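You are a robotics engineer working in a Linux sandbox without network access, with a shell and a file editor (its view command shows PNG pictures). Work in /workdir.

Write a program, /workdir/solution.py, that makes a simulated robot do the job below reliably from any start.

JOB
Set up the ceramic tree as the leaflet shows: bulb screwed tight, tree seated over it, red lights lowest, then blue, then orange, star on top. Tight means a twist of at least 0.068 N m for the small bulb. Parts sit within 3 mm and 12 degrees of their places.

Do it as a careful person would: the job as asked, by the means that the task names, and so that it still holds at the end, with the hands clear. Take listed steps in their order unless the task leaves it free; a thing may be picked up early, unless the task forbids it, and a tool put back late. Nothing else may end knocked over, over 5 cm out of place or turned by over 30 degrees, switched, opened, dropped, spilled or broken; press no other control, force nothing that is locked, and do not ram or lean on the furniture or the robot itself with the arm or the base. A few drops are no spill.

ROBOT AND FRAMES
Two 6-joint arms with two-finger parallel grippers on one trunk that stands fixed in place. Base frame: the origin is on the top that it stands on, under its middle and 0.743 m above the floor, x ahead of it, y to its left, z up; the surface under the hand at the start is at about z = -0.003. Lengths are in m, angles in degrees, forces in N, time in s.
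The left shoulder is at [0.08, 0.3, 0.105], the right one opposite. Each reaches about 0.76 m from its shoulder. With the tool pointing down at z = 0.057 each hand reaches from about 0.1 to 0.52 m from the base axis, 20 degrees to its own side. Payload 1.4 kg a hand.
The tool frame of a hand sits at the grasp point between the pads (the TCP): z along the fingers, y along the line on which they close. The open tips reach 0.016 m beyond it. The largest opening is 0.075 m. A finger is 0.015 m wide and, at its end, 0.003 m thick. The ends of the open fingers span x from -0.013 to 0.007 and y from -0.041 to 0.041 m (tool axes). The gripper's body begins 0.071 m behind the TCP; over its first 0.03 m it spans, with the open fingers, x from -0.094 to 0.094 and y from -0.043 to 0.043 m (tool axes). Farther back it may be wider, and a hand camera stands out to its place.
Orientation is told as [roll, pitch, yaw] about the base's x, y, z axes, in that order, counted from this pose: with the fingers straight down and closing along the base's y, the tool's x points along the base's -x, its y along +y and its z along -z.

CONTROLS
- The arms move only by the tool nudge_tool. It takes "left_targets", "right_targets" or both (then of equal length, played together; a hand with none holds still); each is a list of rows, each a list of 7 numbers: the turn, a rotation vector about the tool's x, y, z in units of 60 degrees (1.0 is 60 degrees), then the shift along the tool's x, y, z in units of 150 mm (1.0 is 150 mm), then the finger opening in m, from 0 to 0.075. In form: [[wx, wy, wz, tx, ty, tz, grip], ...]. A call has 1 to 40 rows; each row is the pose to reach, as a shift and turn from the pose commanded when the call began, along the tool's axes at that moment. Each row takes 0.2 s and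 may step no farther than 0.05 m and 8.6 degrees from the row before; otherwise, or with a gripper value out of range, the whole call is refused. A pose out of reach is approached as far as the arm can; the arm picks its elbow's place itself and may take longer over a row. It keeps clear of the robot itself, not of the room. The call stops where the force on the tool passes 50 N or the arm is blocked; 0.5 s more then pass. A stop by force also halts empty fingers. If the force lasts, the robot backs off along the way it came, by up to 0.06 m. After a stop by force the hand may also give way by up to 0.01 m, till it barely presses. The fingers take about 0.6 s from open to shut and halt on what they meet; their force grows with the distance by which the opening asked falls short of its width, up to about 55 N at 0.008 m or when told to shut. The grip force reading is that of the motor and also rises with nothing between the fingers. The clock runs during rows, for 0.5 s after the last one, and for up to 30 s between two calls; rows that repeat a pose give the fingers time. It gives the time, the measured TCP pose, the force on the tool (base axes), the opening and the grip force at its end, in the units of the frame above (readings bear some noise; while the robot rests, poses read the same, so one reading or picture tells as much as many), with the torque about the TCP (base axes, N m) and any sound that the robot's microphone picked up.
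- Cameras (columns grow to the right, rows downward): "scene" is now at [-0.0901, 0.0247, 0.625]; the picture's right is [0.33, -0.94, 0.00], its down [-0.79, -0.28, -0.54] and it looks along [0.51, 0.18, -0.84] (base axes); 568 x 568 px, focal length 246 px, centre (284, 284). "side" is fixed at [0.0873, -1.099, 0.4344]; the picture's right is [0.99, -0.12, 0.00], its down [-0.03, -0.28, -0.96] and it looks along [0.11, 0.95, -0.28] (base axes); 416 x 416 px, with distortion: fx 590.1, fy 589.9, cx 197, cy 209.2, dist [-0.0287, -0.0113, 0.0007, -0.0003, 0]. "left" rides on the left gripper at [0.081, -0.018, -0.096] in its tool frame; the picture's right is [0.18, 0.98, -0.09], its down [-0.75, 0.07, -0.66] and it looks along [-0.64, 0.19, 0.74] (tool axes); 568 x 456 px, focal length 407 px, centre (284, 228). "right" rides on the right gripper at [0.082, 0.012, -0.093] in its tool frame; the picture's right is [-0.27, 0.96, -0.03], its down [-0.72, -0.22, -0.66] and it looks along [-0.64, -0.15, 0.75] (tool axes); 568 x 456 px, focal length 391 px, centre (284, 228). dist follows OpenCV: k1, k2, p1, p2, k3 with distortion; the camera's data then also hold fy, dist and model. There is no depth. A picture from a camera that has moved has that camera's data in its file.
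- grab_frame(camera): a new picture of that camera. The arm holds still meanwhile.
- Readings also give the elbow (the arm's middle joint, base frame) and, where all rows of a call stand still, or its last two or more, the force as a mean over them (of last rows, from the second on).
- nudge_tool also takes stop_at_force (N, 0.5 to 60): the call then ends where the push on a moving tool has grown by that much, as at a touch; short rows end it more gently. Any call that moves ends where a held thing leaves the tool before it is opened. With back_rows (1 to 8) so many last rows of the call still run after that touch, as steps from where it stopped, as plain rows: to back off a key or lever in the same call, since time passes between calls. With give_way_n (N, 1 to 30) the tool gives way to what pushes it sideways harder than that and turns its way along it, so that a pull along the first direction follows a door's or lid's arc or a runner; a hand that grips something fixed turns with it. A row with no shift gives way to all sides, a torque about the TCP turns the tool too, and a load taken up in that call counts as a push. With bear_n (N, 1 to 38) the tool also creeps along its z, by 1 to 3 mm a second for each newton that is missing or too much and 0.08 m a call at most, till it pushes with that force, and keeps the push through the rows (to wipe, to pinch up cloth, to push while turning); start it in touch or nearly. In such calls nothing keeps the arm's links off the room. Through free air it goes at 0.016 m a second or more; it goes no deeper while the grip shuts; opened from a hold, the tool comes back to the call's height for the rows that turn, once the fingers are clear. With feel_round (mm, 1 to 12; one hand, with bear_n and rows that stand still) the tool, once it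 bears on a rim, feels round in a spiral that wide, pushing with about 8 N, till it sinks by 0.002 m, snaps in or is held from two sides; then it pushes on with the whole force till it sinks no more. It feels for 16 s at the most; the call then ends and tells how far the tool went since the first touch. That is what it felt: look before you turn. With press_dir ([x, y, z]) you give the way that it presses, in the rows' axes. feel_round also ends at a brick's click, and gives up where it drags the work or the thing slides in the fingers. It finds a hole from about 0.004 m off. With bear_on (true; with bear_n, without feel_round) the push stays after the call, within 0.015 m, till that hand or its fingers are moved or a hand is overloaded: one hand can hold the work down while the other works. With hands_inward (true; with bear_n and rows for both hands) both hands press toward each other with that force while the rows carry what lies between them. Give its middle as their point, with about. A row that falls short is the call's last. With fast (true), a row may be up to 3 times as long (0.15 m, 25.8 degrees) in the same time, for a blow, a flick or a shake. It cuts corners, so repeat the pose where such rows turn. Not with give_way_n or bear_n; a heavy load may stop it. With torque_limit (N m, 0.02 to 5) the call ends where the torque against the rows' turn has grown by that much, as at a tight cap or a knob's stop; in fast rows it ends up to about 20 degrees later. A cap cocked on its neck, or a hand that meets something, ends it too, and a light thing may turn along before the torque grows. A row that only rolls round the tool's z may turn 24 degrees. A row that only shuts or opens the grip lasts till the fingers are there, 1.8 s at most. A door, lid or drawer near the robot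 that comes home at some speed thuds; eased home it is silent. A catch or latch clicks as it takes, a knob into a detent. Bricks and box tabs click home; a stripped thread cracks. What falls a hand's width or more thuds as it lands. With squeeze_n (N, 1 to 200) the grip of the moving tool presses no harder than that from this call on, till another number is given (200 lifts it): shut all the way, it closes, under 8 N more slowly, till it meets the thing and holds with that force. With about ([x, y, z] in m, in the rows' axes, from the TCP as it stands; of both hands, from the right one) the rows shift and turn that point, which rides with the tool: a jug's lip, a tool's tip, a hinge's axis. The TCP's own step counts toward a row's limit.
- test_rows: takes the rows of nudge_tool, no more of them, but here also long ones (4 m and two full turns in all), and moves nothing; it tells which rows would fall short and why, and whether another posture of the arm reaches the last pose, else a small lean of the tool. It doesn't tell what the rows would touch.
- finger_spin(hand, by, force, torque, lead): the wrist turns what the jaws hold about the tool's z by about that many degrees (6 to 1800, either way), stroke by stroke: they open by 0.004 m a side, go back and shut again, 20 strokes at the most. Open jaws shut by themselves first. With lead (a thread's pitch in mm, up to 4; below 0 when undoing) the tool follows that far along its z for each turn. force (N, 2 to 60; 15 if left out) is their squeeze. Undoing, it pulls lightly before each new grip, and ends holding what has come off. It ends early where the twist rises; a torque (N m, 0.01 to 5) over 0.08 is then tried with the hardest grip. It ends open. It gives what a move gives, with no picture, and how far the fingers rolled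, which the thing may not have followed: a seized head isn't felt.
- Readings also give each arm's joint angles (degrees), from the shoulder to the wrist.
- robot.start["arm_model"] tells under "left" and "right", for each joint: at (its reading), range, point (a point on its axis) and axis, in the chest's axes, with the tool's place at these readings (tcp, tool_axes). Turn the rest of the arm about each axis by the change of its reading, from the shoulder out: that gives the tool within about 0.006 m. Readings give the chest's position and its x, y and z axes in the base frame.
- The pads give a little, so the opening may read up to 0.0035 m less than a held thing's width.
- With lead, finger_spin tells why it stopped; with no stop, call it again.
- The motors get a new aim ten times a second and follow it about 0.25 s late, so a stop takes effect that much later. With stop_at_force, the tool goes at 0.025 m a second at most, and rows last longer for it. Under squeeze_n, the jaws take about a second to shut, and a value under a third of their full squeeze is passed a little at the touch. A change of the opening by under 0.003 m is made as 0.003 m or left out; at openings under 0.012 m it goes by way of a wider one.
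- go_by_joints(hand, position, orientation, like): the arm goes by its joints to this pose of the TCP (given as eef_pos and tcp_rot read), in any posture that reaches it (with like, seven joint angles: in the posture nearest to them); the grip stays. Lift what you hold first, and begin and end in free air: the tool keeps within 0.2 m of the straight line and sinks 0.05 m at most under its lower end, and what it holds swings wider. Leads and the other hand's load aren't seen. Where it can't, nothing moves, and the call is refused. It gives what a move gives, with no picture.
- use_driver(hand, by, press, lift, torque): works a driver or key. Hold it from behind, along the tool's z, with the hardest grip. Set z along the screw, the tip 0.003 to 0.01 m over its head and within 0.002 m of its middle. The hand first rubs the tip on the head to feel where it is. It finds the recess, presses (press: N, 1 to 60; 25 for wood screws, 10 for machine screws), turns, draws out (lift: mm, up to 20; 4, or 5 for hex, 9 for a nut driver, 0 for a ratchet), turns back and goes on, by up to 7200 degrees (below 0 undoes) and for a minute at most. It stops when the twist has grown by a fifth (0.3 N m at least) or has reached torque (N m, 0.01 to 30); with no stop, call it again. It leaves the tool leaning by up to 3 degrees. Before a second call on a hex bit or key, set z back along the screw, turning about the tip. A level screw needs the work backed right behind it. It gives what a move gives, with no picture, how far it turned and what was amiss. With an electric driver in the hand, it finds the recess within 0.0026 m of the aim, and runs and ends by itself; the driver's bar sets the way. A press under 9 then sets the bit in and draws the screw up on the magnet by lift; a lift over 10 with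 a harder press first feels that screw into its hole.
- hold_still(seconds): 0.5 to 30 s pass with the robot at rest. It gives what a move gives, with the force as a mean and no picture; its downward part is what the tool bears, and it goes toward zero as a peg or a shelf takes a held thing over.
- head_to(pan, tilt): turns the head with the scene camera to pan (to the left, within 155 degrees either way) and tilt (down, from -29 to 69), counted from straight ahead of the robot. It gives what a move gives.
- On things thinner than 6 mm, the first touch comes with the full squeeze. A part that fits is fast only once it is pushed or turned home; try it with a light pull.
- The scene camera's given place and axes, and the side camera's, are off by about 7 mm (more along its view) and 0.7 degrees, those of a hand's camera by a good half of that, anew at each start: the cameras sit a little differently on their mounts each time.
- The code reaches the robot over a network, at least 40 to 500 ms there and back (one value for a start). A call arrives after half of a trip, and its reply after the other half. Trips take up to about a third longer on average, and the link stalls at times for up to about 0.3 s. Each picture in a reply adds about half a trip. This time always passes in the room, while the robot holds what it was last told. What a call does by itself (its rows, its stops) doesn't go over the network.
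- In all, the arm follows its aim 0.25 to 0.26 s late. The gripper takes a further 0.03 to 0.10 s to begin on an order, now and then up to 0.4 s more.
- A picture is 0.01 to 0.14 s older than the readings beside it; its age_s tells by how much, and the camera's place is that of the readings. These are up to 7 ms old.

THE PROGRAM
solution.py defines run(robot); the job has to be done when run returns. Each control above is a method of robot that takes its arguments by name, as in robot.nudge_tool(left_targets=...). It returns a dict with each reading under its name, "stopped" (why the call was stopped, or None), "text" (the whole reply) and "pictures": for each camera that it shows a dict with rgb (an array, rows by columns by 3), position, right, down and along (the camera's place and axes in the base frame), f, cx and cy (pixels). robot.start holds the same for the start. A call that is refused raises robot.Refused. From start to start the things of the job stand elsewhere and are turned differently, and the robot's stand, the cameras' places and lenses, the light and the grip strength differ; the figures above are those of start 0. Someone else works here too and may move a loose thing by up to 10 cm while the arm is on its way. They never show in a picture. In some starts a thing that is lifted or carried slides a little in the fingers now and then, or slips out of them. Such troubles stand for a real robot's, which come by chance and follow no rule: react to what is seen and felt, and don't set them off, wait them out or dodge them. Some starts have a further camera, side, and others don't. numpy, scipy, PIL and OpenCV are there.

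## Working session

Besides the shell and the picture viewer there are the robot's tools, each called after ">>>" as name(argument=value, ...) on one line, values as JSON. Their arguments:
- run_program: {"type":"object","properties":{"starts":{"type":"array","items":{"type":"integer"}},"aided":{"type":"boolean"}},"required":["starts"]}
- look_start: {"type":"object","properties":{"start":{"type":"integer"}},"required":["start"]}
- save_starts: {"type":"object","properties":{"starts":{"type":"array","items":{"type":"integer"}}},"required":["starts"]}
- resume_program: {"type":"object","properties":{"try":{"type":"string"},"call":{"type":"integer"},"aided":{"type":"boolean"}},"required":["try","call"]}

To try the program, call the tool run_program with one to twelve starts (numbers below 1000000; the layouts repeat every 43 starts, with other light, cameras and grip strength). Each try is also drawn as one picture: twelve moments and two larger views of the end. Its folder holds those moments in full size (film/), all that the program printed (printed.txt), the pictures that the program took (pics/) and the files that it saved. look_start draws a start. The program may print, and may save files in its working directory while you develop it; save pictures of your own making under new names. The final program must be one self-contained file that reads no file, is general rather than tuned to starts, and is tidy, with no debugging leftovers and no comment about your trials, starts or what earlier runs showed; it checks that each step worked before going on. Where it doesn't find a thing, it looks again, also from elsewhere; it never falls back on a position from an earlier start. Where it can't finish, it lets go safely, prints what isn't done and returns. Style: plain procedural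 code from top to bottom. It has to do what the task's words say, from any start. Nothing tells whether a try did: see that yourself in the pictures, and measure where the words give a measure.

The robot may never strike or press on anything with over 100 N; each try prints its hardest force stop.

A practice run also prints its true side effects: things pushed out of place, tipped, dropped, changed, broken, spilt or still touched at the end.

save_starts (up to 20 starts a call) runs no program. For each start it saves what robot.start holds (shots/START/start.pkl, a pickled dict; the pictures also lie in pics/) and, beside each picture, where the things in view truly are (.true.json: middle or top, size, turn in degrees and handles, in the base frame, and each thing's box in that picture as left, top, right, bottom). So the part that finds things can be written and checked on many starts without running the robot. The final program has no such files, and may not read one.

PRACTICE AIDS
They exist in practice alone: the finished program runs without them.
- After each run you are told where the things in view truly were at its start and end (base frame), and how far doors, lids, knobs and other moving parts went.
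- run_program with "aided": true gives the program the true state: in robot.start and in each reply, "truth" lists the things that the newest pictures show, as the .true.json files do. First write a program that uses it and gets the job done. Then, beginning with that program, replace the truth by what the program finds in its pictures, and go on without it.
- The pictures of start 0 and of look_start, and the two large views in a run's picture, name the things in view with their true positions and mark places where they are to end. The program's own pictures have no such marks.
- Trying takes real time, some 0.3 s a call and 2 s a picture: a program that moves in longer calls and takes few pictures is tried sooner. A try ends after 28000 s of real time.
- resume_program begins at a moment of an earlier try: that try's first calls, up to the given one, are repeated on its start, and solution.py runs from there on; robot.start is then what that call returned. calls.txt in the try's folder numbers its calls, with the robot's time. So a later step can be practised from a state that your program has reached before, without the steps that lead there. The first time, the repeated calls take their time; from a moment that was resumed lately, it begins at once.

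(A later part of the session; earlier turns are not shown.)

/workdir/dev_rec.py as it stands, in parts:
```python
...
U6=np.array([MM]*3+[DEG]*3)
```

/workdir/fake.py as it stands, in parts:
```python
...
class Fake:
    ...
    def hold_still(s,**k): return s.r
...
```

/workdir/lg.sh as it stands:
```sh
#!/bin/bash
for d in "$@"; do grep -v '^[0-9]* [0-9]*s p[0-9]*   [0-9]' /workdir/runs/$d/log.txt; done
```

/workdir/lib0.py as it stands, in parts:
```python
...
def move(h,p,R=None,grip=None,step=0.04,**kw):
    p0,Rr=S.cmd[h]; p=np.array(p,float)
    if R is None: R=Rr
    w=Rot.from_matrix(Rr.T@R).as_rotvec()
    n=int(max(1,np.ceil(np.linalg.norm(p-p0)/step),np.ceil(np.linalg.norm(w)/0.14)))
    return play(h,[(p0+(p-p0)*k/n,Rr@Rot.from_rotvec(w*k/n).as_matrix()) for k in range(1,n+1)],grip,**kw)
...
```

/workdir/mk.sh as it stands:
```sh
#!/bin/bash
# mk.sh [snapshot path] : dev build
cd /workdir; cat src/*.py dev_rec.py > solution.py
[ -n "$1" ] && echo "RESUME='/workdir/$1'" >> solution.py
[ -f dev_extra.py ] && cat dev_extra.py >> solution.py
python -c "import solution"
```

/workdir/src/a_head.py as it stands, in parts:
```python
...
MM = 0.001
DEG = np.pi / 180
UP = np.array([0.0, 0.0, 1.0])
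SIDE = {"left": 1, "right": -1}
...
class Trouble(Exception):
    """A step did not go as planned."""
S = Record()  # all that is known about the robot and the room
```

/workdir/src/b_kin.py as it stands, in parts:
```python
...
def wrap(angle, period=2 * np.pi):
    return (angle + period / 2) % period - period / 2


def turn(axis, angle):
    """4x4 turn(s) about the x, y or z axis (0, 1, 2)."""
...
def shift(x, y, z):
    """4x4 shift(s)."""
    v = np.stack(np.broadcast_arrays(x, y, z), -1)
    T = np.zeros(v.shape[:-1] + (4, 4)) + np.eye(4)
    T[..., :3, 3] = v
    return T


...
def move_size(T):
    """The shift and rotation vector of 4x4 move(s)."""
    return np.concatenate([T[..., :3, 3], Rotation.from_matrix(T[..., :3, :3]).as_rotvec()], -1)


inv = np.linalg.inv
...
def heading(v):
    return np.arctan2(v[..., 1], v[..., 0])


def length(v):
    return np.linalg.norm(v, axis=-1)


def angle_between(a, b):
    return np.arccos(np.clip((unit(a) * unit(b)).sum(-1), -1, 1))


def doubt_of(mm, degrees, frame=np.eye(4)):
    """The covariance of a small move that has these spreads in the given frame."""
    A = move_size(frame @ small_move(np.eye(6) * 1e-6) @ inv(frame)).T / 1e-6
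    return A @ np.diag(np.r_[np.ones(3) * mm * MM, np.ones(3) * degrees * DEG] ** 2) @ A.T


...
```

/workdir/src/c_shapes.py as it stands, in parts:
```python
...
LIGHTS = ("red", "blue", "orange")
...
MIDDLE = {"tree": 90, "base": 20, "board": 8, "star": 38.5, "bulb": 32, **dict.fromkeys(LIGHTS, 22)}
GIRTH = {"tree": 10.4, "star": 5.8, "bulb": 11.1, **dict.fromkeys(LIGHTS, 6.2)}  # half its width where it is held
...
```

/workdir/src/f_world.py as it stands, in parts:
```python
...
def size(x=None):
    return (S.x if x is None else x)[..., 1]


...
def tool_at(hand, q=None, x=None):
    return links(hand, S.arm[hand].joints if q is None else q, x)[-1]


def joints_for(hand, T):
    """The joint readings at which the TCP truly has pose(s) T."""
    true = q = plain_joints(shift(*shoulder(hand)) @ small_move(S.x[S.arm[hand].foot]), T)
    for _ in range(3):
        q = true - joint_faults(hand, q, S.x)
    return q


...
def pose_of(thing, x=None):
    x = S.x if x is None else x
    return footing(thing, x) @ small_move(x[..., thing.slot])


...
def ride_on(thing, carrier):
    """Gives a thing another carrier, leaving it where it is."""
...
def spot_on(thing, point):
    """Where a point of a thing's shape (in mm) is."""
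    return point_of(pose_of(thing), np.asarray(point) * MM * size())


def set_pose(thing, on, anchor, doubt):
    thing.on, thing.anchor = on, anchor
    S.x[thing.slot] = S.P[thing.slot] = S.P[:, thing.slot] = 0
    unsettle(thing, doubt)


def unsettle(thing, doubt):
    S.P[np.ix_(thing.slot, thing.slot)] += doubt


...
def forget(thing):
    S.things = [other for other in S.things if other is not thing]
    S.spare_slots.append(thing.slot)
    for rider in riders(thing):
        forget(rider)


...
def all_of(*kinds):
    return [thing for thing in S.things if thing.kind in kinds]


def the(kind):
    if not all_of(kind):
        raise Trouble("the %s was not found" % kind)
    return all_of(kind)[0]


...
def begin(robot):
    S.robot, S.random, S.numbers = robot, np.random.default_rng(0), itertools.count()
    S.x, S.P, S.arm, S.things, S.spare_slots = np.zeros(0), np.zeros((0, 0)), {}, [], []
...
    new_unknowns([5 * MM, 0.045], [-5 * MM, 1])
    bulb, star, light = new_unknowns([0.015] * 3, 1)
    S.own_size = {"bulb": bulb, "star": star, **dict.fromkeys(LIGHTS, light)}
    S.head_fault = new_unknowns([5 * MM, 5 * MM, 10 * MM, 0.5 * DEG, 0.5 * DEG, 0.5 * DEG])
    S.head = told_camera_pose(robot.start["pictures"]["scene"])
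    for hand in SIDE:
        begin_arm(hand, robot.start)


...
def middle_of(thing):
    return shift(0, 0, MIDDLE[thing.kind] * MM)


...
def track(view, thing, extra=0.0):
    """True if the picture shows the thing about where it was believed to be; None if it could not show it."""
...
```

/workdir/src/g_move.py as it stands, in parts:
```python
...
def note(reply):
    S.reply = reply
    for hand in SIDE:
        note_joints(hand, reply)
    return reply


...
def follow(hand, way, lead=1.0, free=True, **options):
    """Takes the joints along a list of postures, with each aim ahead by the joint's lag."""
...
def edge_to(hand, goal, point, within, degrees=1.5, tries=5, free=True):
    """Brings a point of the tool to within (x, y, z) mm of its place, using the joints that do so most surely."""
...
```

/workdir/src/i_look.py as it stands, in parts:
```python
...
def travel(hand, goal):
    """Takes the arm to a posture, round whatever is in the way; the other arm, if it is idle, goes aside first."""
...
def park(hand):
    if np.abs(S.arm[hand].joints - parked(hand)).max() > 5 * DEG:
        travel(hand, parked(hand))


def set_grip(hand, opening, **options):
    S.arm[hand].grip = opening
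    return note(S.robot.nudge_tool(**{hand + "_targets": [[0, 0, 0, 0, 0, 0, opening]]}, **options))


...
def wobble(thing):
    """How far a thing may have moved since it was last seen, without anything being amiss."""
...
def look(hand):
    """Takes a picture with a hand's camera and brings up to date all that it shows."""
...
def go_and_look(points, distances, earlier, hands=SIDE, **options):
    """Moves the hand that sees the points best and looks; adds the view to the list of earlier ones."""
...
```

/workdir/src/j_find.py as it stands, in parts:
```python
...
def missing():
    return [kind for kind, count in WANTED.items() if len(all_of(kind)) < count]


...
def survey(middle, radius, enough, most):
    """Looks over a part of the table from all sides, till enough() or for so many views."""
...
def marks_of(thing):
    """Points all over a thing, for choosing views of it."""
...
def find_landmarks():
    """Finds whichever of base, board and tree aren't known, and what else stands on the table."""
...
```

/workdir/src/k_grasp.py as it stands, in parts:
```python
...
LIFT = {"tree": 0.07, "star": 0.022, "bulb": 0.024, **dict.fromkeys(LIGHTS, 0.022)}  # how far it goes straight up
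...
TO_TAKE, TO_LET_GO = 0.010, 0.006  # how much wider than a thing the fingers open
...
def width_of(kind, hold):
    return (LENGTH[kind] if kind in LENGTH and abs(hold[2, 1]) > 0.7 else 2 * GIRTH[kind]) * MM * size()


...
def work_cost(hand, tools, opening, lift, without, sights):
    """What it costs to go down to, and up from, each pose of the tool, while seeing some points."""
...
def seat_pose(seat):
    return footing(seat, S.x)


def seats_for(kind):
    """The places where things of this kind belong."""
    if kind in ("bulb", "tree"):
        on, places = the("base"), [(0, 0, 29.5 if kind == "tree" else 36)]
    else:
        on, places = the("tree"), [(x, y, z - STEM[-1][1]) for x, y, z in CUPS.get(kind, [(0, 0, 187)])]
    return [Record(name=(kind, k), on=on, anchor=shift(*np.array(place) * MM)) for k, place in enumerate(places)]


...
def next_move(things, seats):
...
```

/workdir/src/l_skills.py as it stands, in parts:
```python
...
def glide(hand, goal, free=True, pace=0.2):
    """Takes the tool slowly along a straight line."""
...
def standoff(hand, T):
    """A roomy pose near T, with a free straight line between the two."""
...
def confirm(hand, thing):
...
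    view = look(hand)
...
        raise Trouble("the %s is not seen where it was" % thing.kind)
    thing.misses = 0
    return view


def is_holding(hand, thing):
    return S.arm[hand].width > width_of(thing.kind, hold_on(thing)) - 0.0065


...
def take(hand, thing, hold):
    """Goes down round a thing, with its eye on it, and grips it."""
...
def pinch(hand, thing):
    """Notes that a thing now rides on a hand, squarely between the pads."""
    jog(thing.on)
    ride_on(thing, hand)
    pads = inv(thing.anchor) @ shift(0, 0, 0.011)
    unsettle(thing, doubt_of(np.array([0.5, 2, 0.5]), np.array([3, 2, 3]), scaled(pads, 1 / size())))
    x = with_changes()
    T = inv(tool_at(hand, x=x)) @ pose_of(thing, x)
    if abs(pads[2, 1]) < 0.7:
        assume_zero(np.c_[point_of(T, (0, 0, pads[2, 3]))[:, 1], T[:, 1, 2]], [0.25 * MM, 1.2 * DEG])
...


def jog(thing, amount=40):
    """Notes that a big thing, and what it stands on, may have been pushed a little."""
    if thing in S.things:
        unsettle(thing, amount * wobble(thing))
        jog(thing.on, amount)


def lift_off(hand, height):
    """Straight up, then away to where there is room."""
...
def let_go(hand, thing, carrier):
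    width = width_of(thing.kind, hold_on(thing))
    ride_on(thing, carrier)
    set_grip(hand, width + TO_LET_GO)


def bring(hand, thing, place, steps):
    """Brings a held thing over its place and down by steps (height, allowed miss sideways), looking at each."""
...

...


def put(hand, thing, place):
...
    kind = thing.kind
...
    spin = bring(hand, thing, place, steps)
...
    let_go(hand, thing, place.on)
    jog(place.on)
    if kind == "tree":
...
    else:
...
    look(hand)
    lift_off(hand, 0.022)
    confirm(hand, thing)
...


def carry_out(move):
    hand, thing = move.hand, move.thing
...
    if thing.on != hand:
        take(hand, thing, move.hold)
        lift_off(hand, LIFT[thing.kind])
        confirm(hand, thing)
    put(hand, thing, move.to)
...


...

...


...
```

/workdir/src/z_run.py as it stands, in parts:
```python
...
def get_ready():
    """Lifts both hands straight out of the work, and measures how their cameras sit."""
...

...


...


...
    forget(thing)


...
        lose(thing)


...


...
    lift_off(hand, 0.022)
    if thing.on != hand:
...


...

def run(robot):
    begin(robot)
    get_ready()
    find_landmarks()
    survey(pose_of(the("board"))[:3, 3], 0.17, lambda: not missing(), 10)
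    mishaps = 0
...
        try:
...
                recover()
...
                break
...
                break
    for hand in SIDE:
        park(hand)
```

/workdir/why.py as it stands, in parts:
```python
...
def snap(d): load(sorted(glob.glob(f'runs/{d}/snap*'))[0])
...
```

```bash
cd /workdir && rm dev_extra.py
python - <<'E'
p='src/k_grasp.py'; s=open(p).read()
s=s.replace("29.5 if kind == \"tree\" else 33)","29.5 if kind == \"tree\" else 36)")
open(p,'w').write(s)
p='src/l_skills.py'; s=open(p).read()
a=s.index('def put(')
s=s[:a]+'''STEPS = {"tree": [(60, 3), (35, 3), (13, 1.2), (5, 1.5), (0, 2)], "bulb": [(10, 1), (4, 1.5), (0, 2)]}


def put(hand, thing, place):
    """Puts a held thing in its place, and checks that it stays there."""
    kind = thing.kind
    steps = STEPS.get(kind, [(15, 0.8), (8, 1.3), (1.5, 1.6)]) if place.on else [(8, 3), (1.5 * (kind != "tree"), 4)]
    spin = bring(hand, thing, place, steps)
    if kind in STEPS and place.on:
        glide(hand, shift(0, 0, -0.003) @ tool_at(hand), False)
    let_go(hand, thing, place.on)
    jog(place.on)
    if kind == "tree":
        doubt = doubt_of(1.5, np.array([0.7, 0.7, 3]))
    else:
        doubt = doubt_of(np.array([0.5, 0.5, 1.5]), 4) if place.on else doubt_of(2, 5, middle_of(thing))
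    set_pose(thing, place.on, place.anchor @ spin, doubt)
    look(hand)
    lift_off(hand, 0.022)
    confirm(hand, thing)
    S.log("put", kind, move_size(inv(seat_pose(place) @ spin) @ pose_of(thing)) / U6)  # DEV


def carry_out(move):
    hand, thing = move.hand, move.thing
    S.log("move", thing.kind, thing.number, hand, move.to.name, "cost", move.cost, "lean", round(wrap(np.arctan2(-move.hold[2, 0], move.hold[2, 2]) - np.pi) / DEG))  # DEV
    S.at_work = hand, thing
    if thing.on != hand:
        take(hand, thing, move.hold)
        lift_off(hand, LIFT[thing.kind])
        confirm(hand, thing)
    put(hand, thing, move.to)
    S.at_work = None


# ---------------------------------------------------------------- screwing the bulb in

TIGHT = 0.068  # N m
HOME, PITCH = 29.3, 2.8  # the height of the bulb's foot on the base when it is home, and its thread's pitch (mm)


def bulb_height():
    return (inv(pose_of(the("base"))) @ pose_of(the("bulb")))[2, 3] / MM / size()


def over_bulb(yaw, lift=0.0):
    """Tool poses that grip the bulb from above, on the socket's axis."""
    x, y, z = spot_on(the("base"), (0, 0, np.clip(bulb_height(), HOME, 37) + MIDDLE["bulb"]))
    return shift(x, y, z + 0.008 + lift) @ turn(2, yaw) @ turn(1, np.pi)


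def best_swing():
    """The hand, and the falling yaws of its tool, for the longest free stroke round the bulb."""
    yaws, best = np.arange(360, -150, -7.5) * DEG, (0, None, None)
    for hand in SIDE:
        cost = work_cost(hand, over_bulb(yaws), 0.038, 0.025, [the("bulb")], marks_of(the("base")))
        for first, count in itertools.product(range(48), range(5, 22)):
            worth = count / (2 + cost[first:first + count].max())
            if worth > best[0]:
                best = worth, hand, yaws[first:first + count]
    if not best[0]:
        raise Trouble("no hand has room to turn the bulb")
    return best[1:]


def twist_on(hand, count):
    return np.mean([note(S.robot.hold_still(seconds=0.5))[hand + "_ft_torque"][2] for _ in range(count)])


def screw_in():
    """Turns the bulb stroke by stroke with a light grip that slips on it, then harder, till the twist is enough.

    The hand presses down meanwhile, so that the base stays where it is."""
    bulb, base = the("bulb"), the("base")
    hand, yaws = best_swing()
    S.at_work = hand, bulb
    opening = 2 * GIRTH["bulb"] * MM * size() + 0.013

    def swing(angles, press=0.0):
        if not follow(hand, list(joints_for(hand, over_bulb(angles, -press))), free=not press, still=2):
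            raise Trouble("the hand was stopped while it turned")

    set_grip(hand, opening)
    travel(hand, joints_for(hand, standoff(hand, over_bulb(yaws[0], 0.025))))
    confirm(hand, bulb)
    glide(hand, over_bulb(yaws[0], 0.025))
    confirm(hand, bulb)
    glide(hand, over_bulb(yaws[0]))
    swing(yaws[:4])
    idle = twist_on(hand, 6)  # what the wrist's own friction shows as
    swing(yaws[3::-1])
    squeeze, turned, hard = 6.0, 0.0, False
    for _ in range(40):
        confirm(hand, bulb)
        to_go = (bulb_height() - HOME) / PITCH * 360
        stroke = yaws[:4 if hard else int(np.clip(to_go + 40, 60, 150) / 7.5) + 1]
        edge_to(hand, over_bulb(yaws[0]), (0, 0, 0.008), np.array([1, 1, 2]), 2, 3)
        set_grip(hand, 0, squeeze_n=squeeze)
        swing(stroke, np.clip(squeeze, 6, 16) * MM)
        twist = twist_on(hand, 6 if hard else 2) - idle
        set_grip(hand, opening)
        jog(base, 400)
        unsettle(bulb, doubt_of(np.array([0.2, 0.2, 1]), 1))
        confirm(hand, bulb)
        turned += stroke[0] - stroke[-1]
        S.log("stroke", round(turned / DEG), "squeeze", squeeze, "twist", twist, "idle", idle, "height", bulb_height())  # DEV
        if hard and twist > TIGHT + 0.035 and bulb_height() < HOME + 3:
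            S.tight = True
            break
        if hard and twist > TIGHT + 0.035:  # it binds before it is down: back out and start the thread anew
            set_grip(hand, 0, squeeze_n=squeeze + 8)
            swing(stroke[::-1], 0.008)
            set_grip(hand, opening)
        else:
            swing(stroke[::-1])
        hard = twist > 0.04 or bulb_height() < HOME + 1.5 and turned > 850 * DEG
        squeeze = min(1.4 * max(squeeze, 8), 30) if hard else 6 + 4 * (turned > 1000 * DEG)
    lift_off(hand, 0.03)
    S.at_work = None

'''
s=s.replace('''    view = look(hand)
    if not view.shown[thing] and not track(view, thing, 2000 * wobble(thing)):
''','''    if thing.on == hand and not is_holding(hand, thing):
        raise Trouble("the %s has left the fingers" % thing.kind)
    view = look(hand)
    if view.shown[thing] is False and not track(view, thing, 2000 * wobble(thing)):
''')
s=s.replace('''    """Looks, and makes sure that the picture shows the thing."""''','''    """Looks, and makes sure that the picture does not speak against the thing being where it should be."""''')
s=s.replace("thing.seat, S.arm[hand].opening = None, width_of(thing.kind, pads)","S.arm[hand].opening = width_of(thing.kind, pads)")
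open(p,'w').write(s)

p='src/f_world.py'; s=open(p).read()
s=s.replace("seat=None, tries=0","tries=0").replace("S.leaflet, S.bottles = None, []","S.leaflet, S.bottles, S.lost_at, S.at_work, S.tight = None, [], [], None, False")
open(p,'w').write(s)

p='src/z_run.py'; s=open(p).read()
s=s[:s.index('def run(')]+'''def sits_in(thing, seat):
    """Whether a thing is within 3 mm and 12 degrees of a seat."""
    T = inv(seat_pose(seat)) @ pose_of(thing)
    if thing.kind == "bulb":  # anywhere along its thread
        T[2, 3] -= np.clip(T[2, 3], -0.009, 0.002)
    turned = abs(wrap(heading(T[:, 0]), np.pi / 2)) if thing.kind in ("star", "tree") else 0
    return thing.on not in SIDE and length(T[:3, 3]) < 0.003 and np.hypot(angle_between(T[:3, 2], UP), turned) < 12 * DEG


def still_to_do(kind):
    """The things of a kind that are in no seat, and the seats that are empty."""
    things, seats = all_of(kind), seats_for(kind)
    return ([thing for thing in things if not any(sits_in(thing, seat) for seat in seats)],
            [seat for seat in seats if not any(sits_in(thing, seat) for thing in things)])


def lose(thing):
    S.log("lost", thing.kind, thing.number)  # DEV
    S.lost_at.append(pose_of(thing)[:3, 3])
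    forget(thing)


def check_on(thing):
    """Looks at a thing from other sides; it counts as lost unless two views show it."""
    earlier, shown = [], 0
    unsettle(thing, 100 * wobble(thing))
    while len(earlier) < 3 + shown and shown < 2:
        shown += bool(go_and_look(marks_of(thing), (0.16, 0.24), earlier, target=thing, steep=(25, 75)).shown[thing])
    if shown < 2:
        lose(thing)


def search(kind):
    """Looks for missing things: where one was lost, else round the board, then all over the table."""
    while S.lost_at:
        survey(S.lost_at.pop(), 0.14, lambda: not missing(), 6)
    survey(pose_of(the("board"))[:3, 3], 0.17, lambda: kind not in missing(), 8)
    survey(np.array([0.3, 0, 0]), 0.5, lambda: kind not in missing(), 30)


def recover():
    """After a mishap: gets the hand clear, and finds out what has become of the thing that it worked on."""
    hand, thing = S.at_work
    S.at_work = None
    thing.tries += 1
    if thing.on == hand and not is_holding(hand, thing):
        ride_on(thing, None)
    if thing.on != hand and S.arm[hand].grip == 0:
        set_grip(hand, max(S.arm[hand].width + TO_TAKE, 0.022))
    lift_off(hand, 0.022)
    if thing.on != hand:
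        check_on(thing)


def do_next():
    """Does the next piece of the job; False if there is none left."""
    held = [thing for thing in S.things if thing.on in SIDE]
    if not held:
        for thing in list(S.things):
            if thing.misses >= 3 and thing in S.things:
                check_on(thing)
        find_landmarks()
        search(None)
    for kind in [thing.kind for thing in held] + list(ORDER):
        loose, seats = still_to_do(kind)
        if seats and loose:
            carry_out(next_move(held or loose, seats))
        elif seats:
            search(kind)
            if kind in missing():
                raise Trouble("a %s part can't be found" % kind)
        elif kind == "bulb" and not S.tight:
            screw_in()
        else:
            continue
        return True
    return False


ORDER = ("bulb", "tree") + LIGHTS + ("star",)


def run(robot):
    begin(robot)
    get_ready()
    find_landmarks()
    survey(pose_of(the("board"))[:3, 3], 0.17, lambda: not missing(), 10)
    mishaps = 0
    for _ in range(40):
        S.snap("next")  # DEV
        try:
            if S.at_work:
                recover()
            if not do_next():
                break
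        except Trouble as trouble:
            S.log("TROUBLE", trouble)  # DEV
            mishaps += 1
            if mishaps > 4:
                break
    for hand in SIDE:
        park(hand)
'''
open(p,'w').write(s)
E
sed -i "s/,'seat' if t.seat is not None else '')/)/" dev_rec.py; ./mk.sh
```

```text
(no output)
```

>>> run_program(starts=[4,13], aided=true)

```text
start 4: the program ran to its end; ended at 646 s after 410 calls; force stops 0; side effects: tree red0 is still touched; picture: runs/014_start4/film.png
truly, at the start (base frame, m): tree base middle [0.29, 0.067, 0.017], turned 16.0 degrees; ceramic tree middle [0.325, 0.265, 0.085], turned 172.0 degrees; peg light middle [0.184, -0.099, 0.02], turned 83.0 degrees; peg light middle [0.214, -0.184, 0.02], turned 83.0 degrees; peg light middle [0.259, -0.149, 0.02], turned 83.0 degrees; peg light middle [0.145, -0.248, 0.015], turned 61.0 degrees; peg light middle [0.179, -0.139, 0.02], turned 83.0 degrees; peg light middle [0.221, -0.26, 0.015], turned 18.0 degrees; peg light middle [0.147, -0.081, 0.015], turned -132.0 degrees; peg light middle [0.174, -0.179, 0.02], turned 83.0 degrees; peg light middle [0.181, -0.259, 0.015], turned 113.0 degrees; peg light middle [0.219, -0.144, 0.02], turned 83.0 degrees; peg light middle [0.348, -0.129, 0.015], turned -175.0 degrees; peg light middle [0.254, -0.189, 0.02], turned 83.0 degrees; star middle [0.302, -0.194, 0.031], turned -97.0 degrees; small bulb middle [0.312, -0.115, 0.026], turned 83.0 degrees
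truly, at the end (base frame, m): tree base middle [0.29, 0.067, 0.017], turned 16.0 degrees; ceramic tree middle [0.291, 0.066, 0.114], turned 106.0 degrees; peg light middle [0.286, 0.407, 0.353], turned -78.0 degrees; peg light middle [0.215, -0.185, 0.02], turned 83.0 degrees; peg light middle [0.232, 0.099, 0.051], turned -126.0 degrees; peg light middle [0.145, -0.248, 0.015], turned 61.0 degrees; peg light middle [0.18, -0.14, 0.02], turned 83.0 degrees; peg light middle [0.221, -0.26, 0.015], turned 18.0 degrees; peg light middle [0.147, -0.081, 0.015], turned -132.0 degrees; peg light middle [0.175, -0.18, 0.02], turned 83.0 degrees; peg light middle [0.181, -0.259, 0.015], turned 113.0 degrees; peg light middle [0.22, -0.145, 0.02], turned 83.0 degrees; peg light middle [0.348, -0.129, 0.015], turned -175.0 degrees; peg light middle [0.254, -0.189, 0.02], turned 83.0 degrees; star middle [0.303, -0.195, 0.031], turned -97.0 degrees; small bulb middle [0.29, 0.067, 0.051], turned -88.0 degrees

start 13: the program ran to its end; ended at 710 s after 447 calls; force stops 0; side effects: tree body is still touched; picture: runs/014_start13/film.png
truly, at the start (base frame, m): tree base middle [0.368, 0.068, 0.014], turned -175.0 degrees; ceramic tree middle [0.278, 0.275, 0.084], turned 92.0 degrees; peg light middle [0.261, -0.012, 0.012], turned 50.0 degrees; peg light middle [0.277, -0.052, 0.017], turned 89.0 degrees; peg light middle [0.377, -0.226, 0.012], turned -170.0 degrees; peg light middle [0.311, -0.218, 0.012], turned 116.0 degrees; peg light middle [0.304, -0.139, 0.017], turned -66.0 degrees; peg light middle [0.264, -0.133, 0.017], turned -41.0 degrees; peg light middle [0.298, -0.18, 0.017], turned 176.0 degrees; peg light middle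 [0.317, -0.058, 0.017], turned 20.0 degrees; peg light middle [0.197, -0.2, 0.012], turned -37.0 degrees; peg light middle [0.225, -0.01, 0.012], turned -120.0 degrees; peg light middle [0.223, -0.126, 0.017], turned -117.0 degrees; peg light middle [0.23, -0.086, 0.017], turned -13.0 degrees; star middle [0.354, -0.147, 0.028], turned -90.0 degrees; small bulb middle [0.399, -0.07, 0.003], turned 132.0 degrees
truly, at the end (base frame, m): tree base middle [0.378, 0.048, 0.014], turned -175.0 degrees; ceramic tree middle [0.283, 0.405, 0.25], turned 115.0 degrees; peg light middle [0.261, -0.012, 0.012], turned 50.0 degrees; peg light middle [0.275, -0.052, 0.017], turned 89.0 degrees; peg light middle [0.311, -0.218, 0.012], turned 116.0 degrees; peg light middle [0.303, -0.139, 0.017], turned -65.0 degrees; peg light middle [0.262, -0.133, 0.017], turned -41.0 degrees; peg light middle [0.297, -0.18, 0.017], turned 176.0 degrees; peg light middle [0.315, -0.058, 0.017], turned 20.0 degrees; peg light middle [0.197, -0.2, 0.012], turned -37.0 degrees; peg light middle [0.225, -0.01, 0.012], turned -120.0 degrees; peg light middle [0.222, -0.127, 0.017], turned -117.0 degrees; peg light middle [0.228, -0.086, 0.017], turned -12.0 degrees; star middle [0.352, -0.146, 0.028], turned -89.0 degrees; small bulb middle [0.378, 0.048, 0.049], turned -125.0 degrees
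```

```bash
cd /workdir && wc -l src/*.py && ./lg.sh 014_start4 014_start13
```

```text
   32 src/a_head.py
  135 src/b_kin.py
   91 src/c_shapes.py
  177 src/d_plan.py
  193 src/e_edges.py
  341 src/f_world.py
  110 src/g_move.py
  155 src/h_room.py
  159 src/i_look.py
  187 src/j_find.py
  150 src/k_grasp.py
  261 src/l_skills.py
  117 src/z_run.py
 2108 total
15 24s p6 settle base left 15
17 29s p7 settle base left 15
19 34s p8 settle tree left -8
22 40s p9 settle tree left -8
25 48s p10 settle board right -95
27 52s p11 settle board right -97
34 70s p13 found star 3 [True, True] 35
34 70s p13 found red 5 [True, True] 0
34 70s p13 found red 6 [True, True] 1
34 70s p13 found red 7 [True, True] 1
34 70s p13 found blue 9 [True, True] -132
34 70s p13 found blue 12 [True, True] -126
34 70s p13 found blue 13 [True, True] -129
34 70s p13 found orange 16 [True, True] 20
34 70s p13 found orange 18 [True, True] 15
34 70s p13 found bulb 31 [True, True] 24
36 83s p14 found red 32 [True, True] 0
36 83s p14 found blue 33 [True, None, True] -112
36 83s p14 found orange 35 [True, True] 15
41 98s p15 found orange 41 [True, True, None, None] 20
41 98s p15 SNAP next
41 98s p15 move bulb 31 right ('bulb', 0) cost 0.23 lean 0
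53 114s p19 take bulb 31 miss [0.3,0.1,-0.3,-0.3,0.4,-0.0]
54 116s p19   width 19.7 21.3 force 14.4
64 129s p23   bring bulb 10 [0.8,0.5,0.8,0.2,-0.3,0.3] slip [0.3,-0.3,-0.2,-0.3,-0.5,0.4] [-0.7,-0.6,0.8]
66 131s p24   bring bulb 4 [1.0,0.6,1.0,0.2,-0.3,0.2] slip [0.3,-0.3,-0.2,-0.3,-0.4,0.5] [-0.3,0.5,1.1]
69 134s p25   bring bulb 0 [0.1,-0.0,0.7,0.1,-0.2,0.2] slip [0.3,-0.3,-0.2,-0.3,-0.5,0.6] [0.5,-0.6,0.3]
75 143s p27 put bulb [-0.2,-0.2,-0.0,-0.5,-0.6,-0.2]
75 143s p27 SNAP next
99 185s p31 stroke 150 squeeze 6 twist -0.0133 idle 0.00833 height 34.8
110 206s p33 stroke 300 squeeze 6 twist 0.0217 idle 0.00833 height 33.7
120 228s p35 stroke 450 squeeze 6 twist 0.0467 idle 0.00833 height 32.7
136 253s p37 stroke 472 squeeze 11.2 twist 0.0283 idle 0.00833 height 32.1
146 269s p39 stroke 622 squeeze 6 twist 0.0317 idle 0.00833 height 31.3
157 291s p41 stroke 772 squeeze 6 twist -0.00333 idle 0.00833 height 30.4
167 311s p43 stroke 907 squeeze 6 twist 0.0717 idle 0.00833 height 29.8
182 334s p45 stroke 930 squeeze 11.2 twist 0.0967 idle 0.00833 height 29.6
195 352s p47 stroke 952 squeeze 15.7 twist 0.107 idle 0.00833 height 29.7
197 358s p47 SNAP next
197 358s p47 move tree 1 left ('tree', 0) cost 0.16 lean -40
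206 368s p51 take tree 1 miss [-0.1,-0.5,-0.5,-0.5,-0.5,0.0]
207 369s p51   width 20.1 20 force 43.4
217 384s p55   bring tree 60 [1.9,-1.4,0.0,-0.7,-0.9,0.1] slip [0.1,1.7,0.1,0.2,0.1,0.1] [0.8,-0.5,0.1]
221 389s p56   bring tree 35 [0.7,-1.4,1.7,-0.8,-0.9,0.2] slip [0.2,1.9,0.1,0.3,0.0,0.2] [1.5,-0.4,-2.1]
225 393s p57   bring tree 13 [0.9,-0.5,1.7,-0.4,-0.7,-0.2] slip [0.2,2.0,0.1,0.3,0.0,0.2] [1.5,-0.9,-1.0]
229 398s p58   bring tree 5 [-0.2,0.2,1.9,-1.1,-1.6,-0.2] slip [0.2,1.9,0.1,0.3,0.0,0.2] [1.7,-1.7,-0.9]
231 400s p59   bring tree 0 [0.5,-0.4,0.3,-0.3,-0.6,-0.1] slip [0.1,2.0,0.1,0.3,0.1,0.1] [2.2,-0.8,0.9]
237 408s p61 put tree [0.0,-0.2,-1.1,-0.2,0.2,0.2]
237 408s p61 SNAP next
237 408s p61 move red 7 left ('red', 2) cost 1.09 lean 10
251 432s p65 take red 7 miss [-1.2,1.3,-1.6,0.7,0.2,0.3]
252 433s p65   width 11.6 11.9 force 18.8
262 452s p69   bring red 15 [-0.2,0.5,0.1,-0.9,-0.9,0.0] slip [0.6,-0.6,-0.1,0.5,0.8,-0.4] [-0.9,-0.6,0.3]
264 454s p70   bring red 8 [-0.0,0.2,-0.9,-0.7,-1.0,0.0] slip [0.7,-0.5,-0.1,0.6,0.6,-0.4] [-0.3,-0.9,1.6]
266 455s p71   bring red 1.5 [0.1,-0.1,-0.9,-0.4,-1.0,0.1] slip [0.7,-0.5,-0.1,0.6,0.5,-0.4] [0.3,-1.1,2.4]
271 462s p73 put red [0.0,-0.0,0.8,0.3,-0.9,-0.2]
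271 462s p73 SNAP next
271 462s p73 move red 5 left ('red', 3) cost 1.12 lean 0
280 476s p77 take red 5 miss [0.6,0.0,-0.5,0.2,0.8,0.4]
281 478s p77   width 11.6 11.9 force 25.2
292 493s p81   bring red 15 [1.3,4.0,-0.1,5.9,-1.8,-0.1] slip [-3.8,-1.6,0.0,-1.9,5.9,-0.1] [2.1,-2.2,0.9]
295 497s p82   bring red 15 [-1.5,0.0,-0.9,1.1,0.2,-0.5] slip [-3.9,-1.6,-0.1,-1.8,5.9,0.1] [-1.7,3.4,-0.8]
297 499s p83   bring red 15 [0.1,-0.4,-0.8,1.1,-0.3,-0.3] slip [-3.9,-1.6,-0.1,-1.8,6.0,0.0] [-0.7,1.9,-0.7]
301 503s p84   bring red 8 [0.6,-0.6,-3.2,-0.1,-1.2,-0.2] slip [-4.0,-1.6,-0.2,-1.8,6.1,0.1] [-1.7,2.3,1.7]
305 507s p85   bring red 8 [0.5,-0.6,-3.2,-0.2,-1.3,-0.2] slip [-4.0,-1.7,-0.3,-1.8,6.1,0.2] [-1.6,3.5,2.7]
309 511s p86   bring red 8 [0.6,-0.5,-3.2,-0.2,-1.3,-0.2] slip [-4.1,-1.7,-0.3,-1.7,6.1,0.3] [-1.2,1.4,2.2]
309 511s p86 TROUBLE the red does not go into its place
309 511s p86 SNAP next
311 517s p86 move red 5 left ('red', 1) cost 0.437 lean 7
318 532s p89   bring red 15 [-0.3,0.0,0.2,0.0,-1.2,-0.4] slip [-4.1,-1.6,-0.3,-1.6,6.1,0.3] [-0.8,0.8,-0.3]
322 536s p90   bring red 8 [-0.5,0.8,-2.8,0.4,-0.8,0.4] slip [-4.1,-1.7,-0.4,-1.6,6.1,0.4] [0.0,0.6,4.9]
326 540s p91   bring red 8 [-0.7,0.8,-2.9,0.4,-0.6,0.9] slip [-4.1,-1.7,-0.4,-1.6,6.0,0.4] [-0.9,2.1,3.8]
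330 544s p92   bring red 8 [-0.8,0.7,-2.9,0.5,-0.6,1.1] slip [-4.1,-1.6,-0.4,-1.5,5.9,0.5] [-1.9,1.4,2.6]
334 548s p93 TROUBLE the red is not seen where it was
334 548s p93 SNAP next
336 554s p93 move red 5 left ('red', 1) cost 0.461 lean 7
342 560s p96   bring red 15 [0.2,0.7,0.3,-0.1,-1.2,0.2] slip [-4.1,-1.7,-0.5,-1.5,5.8,0.6] [-0.9,0.7,0.7]
346 565s p97   bring red 8 [0.3,0.3,-2.8,-0.1,-1.1,0.2] slip [-4.1,-1.7,-0.5,-1.5,5.8,0.6] [0.7,0.6,4.2]
350 570s p98   bring red 8 [0.1,0.3,-2.8,0.0,-1.1,0.1] slip [-4.1,-1.7,-0.6,-1.5,5.7,0.7] [0.7,0.5,4.3]
354 574s p99   bring red 8 [0.0,0.6,-2.9,0.1,-1.0,0.1] slip [-4.1,-1.7,-0.6,-1.5,5.7,0.7] [1.0,-0.3,4.7]
358 578s p100 TROUBLE the red is not seen where it was
358 578s p100 SNAP next
360 584s p100 move red 5 left ('red', 1) cost 0.499 lean 6
366 590s p103   bring red 15 [-0.3,0.3,-0.4,-0.0,-0.3,-0.1] slip [-4.1,-1.8,-0.7,-1.4,5.6,0.8] [1.9,0.1,0.3]
370 594s p104   bring red 8 [0.9,-0.1,-2.4,0.2,0.2,-0.2] slip [-4.2,-1.8,-0.7,-1.4,5.7,0.9] [-0.2,0.3,3.8]
374 598s p105   bring red 8 [0.6,-0.2,-2.2,0.3,0.1,-0.3] slip [-4.1,-1.8,-0.7,-1.4,5.6,0.9] [-1.1,1.3,2.2]
378 602s p106   bring red 8 [0.3,-0.2,-2.3,0.3,0.2,-0.3] slip [-4.2,-1.8,-0.8,-1.4,5.7,0.9] [-1.6,0.5,2.5]
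382 607s p107 TROUBLE the red is not seen where it was
382 607s p107 SNAP next
384 613s p107 move red 5 left ('red', 1) cost 0.534 lean 6
392 621s p110   bring red 15 [0.5,0.4,0.9,-0.4,-1.3,-1.8] slip [-4.2,-1.8,-0.8,-1.4,5.7,0.9] [-1.1,1.0,0.0]
396 626s p111   bring red 8 [0.2,0.3,-2.3,-0.4,-1.3,0.1] slip [-4.2,-1.8,-0.8,-1.4,5.6,0.9] [-2.3,1.6,3.6]
400 630s p112   bring red 8 [0.0,0.5,-2.3,-0.4,-1.2,0.0] slip [-4.2,-1.8,-0.9,-1.4,5.6,0.9] [-0.6,1.3,3.4]
404 634s p113   bring red 8 [-0.1,0.5,-2.3,-0.4,-1.3,-0.2] slip [-4.2,-1.8,-0.9,-1.4,5.6,0.9] [-1.1,2.3,3.4]
408 639s p114 TROUBLE the red is not seen where it was
410 646s p114 size 0.961 table -5.0 real 795
15 23s p6 settle base left 4
18 31s p7 settle base left 4
20 35s p8 settle tree left 2
25 50s p9 settle tree right 2
27 53s p10 settle board right -99
29 58s p11 settle board right -99
33 66s p13 found star 3 [True, True] 40
33 66s p13 found red 4 [True, True] 4
33 66s p13 found red 5 [True, True] 4
33 66s p13 found red 6 [True, True] 2
33 66s p13 found blue 7 [True, True] -118
33 66s p13 found blue 8 [True, True] -112
33 66s p13 found blue 9 [True, True] -116
33 66s p13 found blue 10 [True, True] -120
33 66s p13 found orange 13 [True, True] 17
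33 66s p13 found orange 14 [True, True] 18
35 76s p14 found red 30 [True, None, True] 2
35 76s p14 found orange 31 [True, None, True] 15
40 99s p15 found orange 57 [True, None, None, True] 15
53 144s p19 found bulb 100 [True, True, True, None, False, True] 33
53 144s p19 SNAP next
53 144s p19 move bulb 100 left None cost 8.5 lean -180
68 169s p23 take bulb 100 miss [-6.4,-5.4,-8.4,1.3,2.4,0.0]
69 171s p23   width 51.6 52.5 force 14.1
80 189s p27   bring bulb 8 [0.2,0.1,0.3,-0.3,-0.0,0.1] slip [13.4,6.0,-8.2,-5.9,-13.8,6.7] [-0.3,0.6,1.5]
82 191s p28   bring bulb 1.5 [2.0,-1.8,0.5,0.0,-0.0,-0.2] slip [13.4,5.9,-8.2,-5.9,-13.8,6.8] [0.5,1.3,4.3]
87 197s p30 put bulb [-3.8,-4.8,-0.3,-10.3,-0.4,0.6]
87 197s p30 SNAP next
87 197s p30 move bulb 100 right ('bulb', 0) cost 2.74 lean -60
101 220s p34 take bulb 100 miss [0.2,-0.2,-0.2,0.6,0.4,0.2]
102 222s p34   width 20.4 21.9 force 14.5
114 240s p38   bring bulb 10 [0.0,1.0,4.2,0.5,0.2,-0.1] slip [1.4,-0.5,-0.6,0.6,1.2,-0.0] [0.2,1.5,-0.1]
117 243s p39   bring bulb 10 [-0.3,0.3,0.3,0.0,0.6,-0.4] slip [1.3,-0.6,-0.6,0.5,1.3,0.3] [0.8,3.5,-0.5]
119 244s p40   bring bulb 4 [-0.7,0.6,-0.5,0.0,0.8,-0.6] slip [1.2,-0.7,-0.6,0.4,1.4,0.5] [0.6,3.1,-0.2]
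121 246s p41   bring bulb 0 [-0.2,0.2,-0.8,0.0,0.8,-0.9] slip [1.1,-0.8,-0.7,0.3,1.5,0.7] [0.1,4.3,0.7]
127 255s p43 put bulb [-0.1,0.2,0.4,1.1,-0.8,0.3]
127 255s p43 SNAP next
153 298s p47 stroke 75 squeeze 6 twist -0.0167 idle 0.0167 height 36.4
161 312s p49 stroke 150 squeeze 6 twist 0.0133 idle 0.0167 height 36.1
169 326s p51 stroke 225 squeeze 6 twist 0.00333 idle 0.0167 height 35.6
177 340s p53 stroke 300 squeeze 6 twist 0.0333 idle 0.0167 height 35
186 355s p55 stroke 375 squeeze 6 twist 0.00833 idle 0.0167 height 34.4
195 370s p57 stroke 450 squeeze 6 twist 0.0283 idle 0.0167 height 33.9
204 385s p59 stroke 525 squeeze 6 twist 0.00333 idle 0.0167 height 33.4
215 403s p61 stroke 600 squeeze 6 twist 0.0283 idle 0.0167 height 32.8
223 417s p63 stroke 675 squeeze 6 twist 0.0133 idle 0.0167 height 32.4
232 432s p65 stroke 750 squeeze 6 twist 0.0183 idle 0.0167 height 31.8
240 446s p67 stroke 825 squeeze 6 twist 0.00833 idle 0.0167 height 31.2
248 460s p69 stroke 900 squeeze 6 twist 0.00333 idle 0.0167 height 30.7
262 480s p71 stroke 923 squeeze 11.2 twist 0.0183 idle 0.0167 height 28.5
275 497s p73 stroke 945 squeeze 15.7 twist 0.0283 idle 0.0167 height 28.8
288 513s p75 stroke 968 squeeze 22 twist 0.0333 idle 0.0167 height 28.8
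300 528s p77 stroke 990 squeeze 30 twist 0.0317 idle 0.0167 height 28.7
313 544s p79 stroke 1012 squeeze 30 twist 0.0167 idle 0.0167 height 28.8
326 560s p81 stroke 1035 squeeze 30 twist 0.0367 idle 0.0167 height 28.9
339 577s p83 stroke 1057 squeeze 30 twist 0.197 idle 0.0167 height 28.4
341 583s p83 SNAP next
341 583s p83 move tree 1 left ('tree', 0) cost 0.631 lean -40
353 597s p87 take tree 1 miss [-0.6,-0.2,0.1,0.3,-0.7,-0.2]
354 598s p87   width 21.2 20.5 force 45.5
366 617s p91   bring tree 60 [10.2,0.1,5.8,-0.5,-1.7,0.2] slip [3.0,-0.7,0.2,-0.3,-1.1,-0.1] [2.7,-2.6,-1.8]
370 621s p92   bring tree 60 [9.1,0.0,4.9,-0.5,-1.6,0.5] slip [3.0,-0.8,0.1,-0.3,-1.1,-0.1] [-1.8,2.2,-9.8]
374 625s p93   bring tree 60 [8.1,-0.4,4.4,-0.6,-1.4,0.4] slip [3.2,-0.9,0.1,-0.3,-1.1,-0.1] [-3.1,1.7,-9.3]
374 625s p93 TROUBLE the tree does not go into its place
374 625s p93 SNAP next
376 629s p93 move tree 1 left ('tree', 0) cost 0.935 lean -38
384 637s p96   bring tree 60 [6.1,0.2,5.3,-0.4,-1.7,-0.0] slip [3.2,-0.9,0.1,-0.4,-1.1,-0.1] [-1.3,0.5,-8.9]
388 641s p97   bring tree 60 [6.9,-1.2,5.4,-0.6,-1.9,-0.1] slip [3.3,-0.9,0.1,-0.4,-1.2,-0.1] [-2.1,3.1,-10.9]
392 644s p98   bring tree 60 [6.2,-0.9,5.0,-0.5,-1.8,-0.1] slip [3.3,-0.9,0.0,-0.4,-1.2,-0.1] [-2.5,2.8,-10.9]
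392 644s p98 TROUBLE the tree does not go into its place
392 644s p98 SNAP next
394 648s p98 move tree 1 left ('tree', 0) cost 0.953 lean -38
402 656s p101   bring tree 60 [9.4,-1.8,4.9,-1.0,-1.9,0.1] slip [3.4,-1.0,0.0,-0.4,-1.2,-0.1] [-1.3,1.5,-8.5]
406 659s p102   bring tree 60 [6.7,0.0,4.5,-0.8,-1.5,0.1] slip [3.6,-1.0,-0.0,-0.4,-1.2,-0.2] [-0.2,-1.3,-6.2]
410 663s p103   bring tree 60 [6.7,0.0,4.5,-0.8,-1.6,0.1] slip [3.6,-1.1,-0.0,-0.4,-1.2,-0.2] [-1.1,1.9,-8.1]
410 663s p103 TROUBLE the tree does not go into its place
410 663s p103 SNAP next
412 667s p103 move tree 1 left ('tree', 0) cost 0.997 lean -38
420 674s p106   bring tree 60 [8.9,-1.9,5.1,-0.9,-2.2,-0.2] slip [3.7,-1.1,-0.1,-0.5,-1.3,-0.2] [0.0,0.8,-7.6]
424 678s p107   bring tree 60 [7.2,-0.4,4.7,-0.8,-1.9,-0.1] slip [3.7,-1.1,-0.1,-0.5,-1.3,-0.2] [-1.6,2.7,-10.2]
428 681s p108   bring tree 60 [7.0,-0.7,4.8,-0.8,-1.9,-0.1] slip [3.9,-1.1,-0.1,-0.5,-1.3,-0.2] [-1.9,2.9,-8.8]
428 681s p108 TROUBLE the tree does not go into its place
428 681s p108 SNAP next
430 687s p108 move tree 1 left None cost 3.13 lean -38
438 698s p111   bring tree 8 [11.8,3.3,6.4,0.5,-1.8,-0.0] slip [4.6,-0.8,-0.2,-0.4,-1.6,-0.1] [0.3,0.5,-4.7]
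442 702s p112   bring tree 8 [13.5,2.4,6.2,0.2,-1.5,0.2] slip [4.9,-0.8,-0.2,-0.4,-1.6,-0.1] [-0.4,-0.4,-9.6]
446 706s p113   bring tree 8 [13.0,2.2,6.3,0.3,-1.5,0.1] slip [4.9,-0.8,-0.2,-0.4,-1.7,-0.1] [-2.9,-0.4,-10.0]
446 706s p113 TROUBLE the tree does not go into its place
447 710s p113 size 0.985 table -7.1 real 779
```

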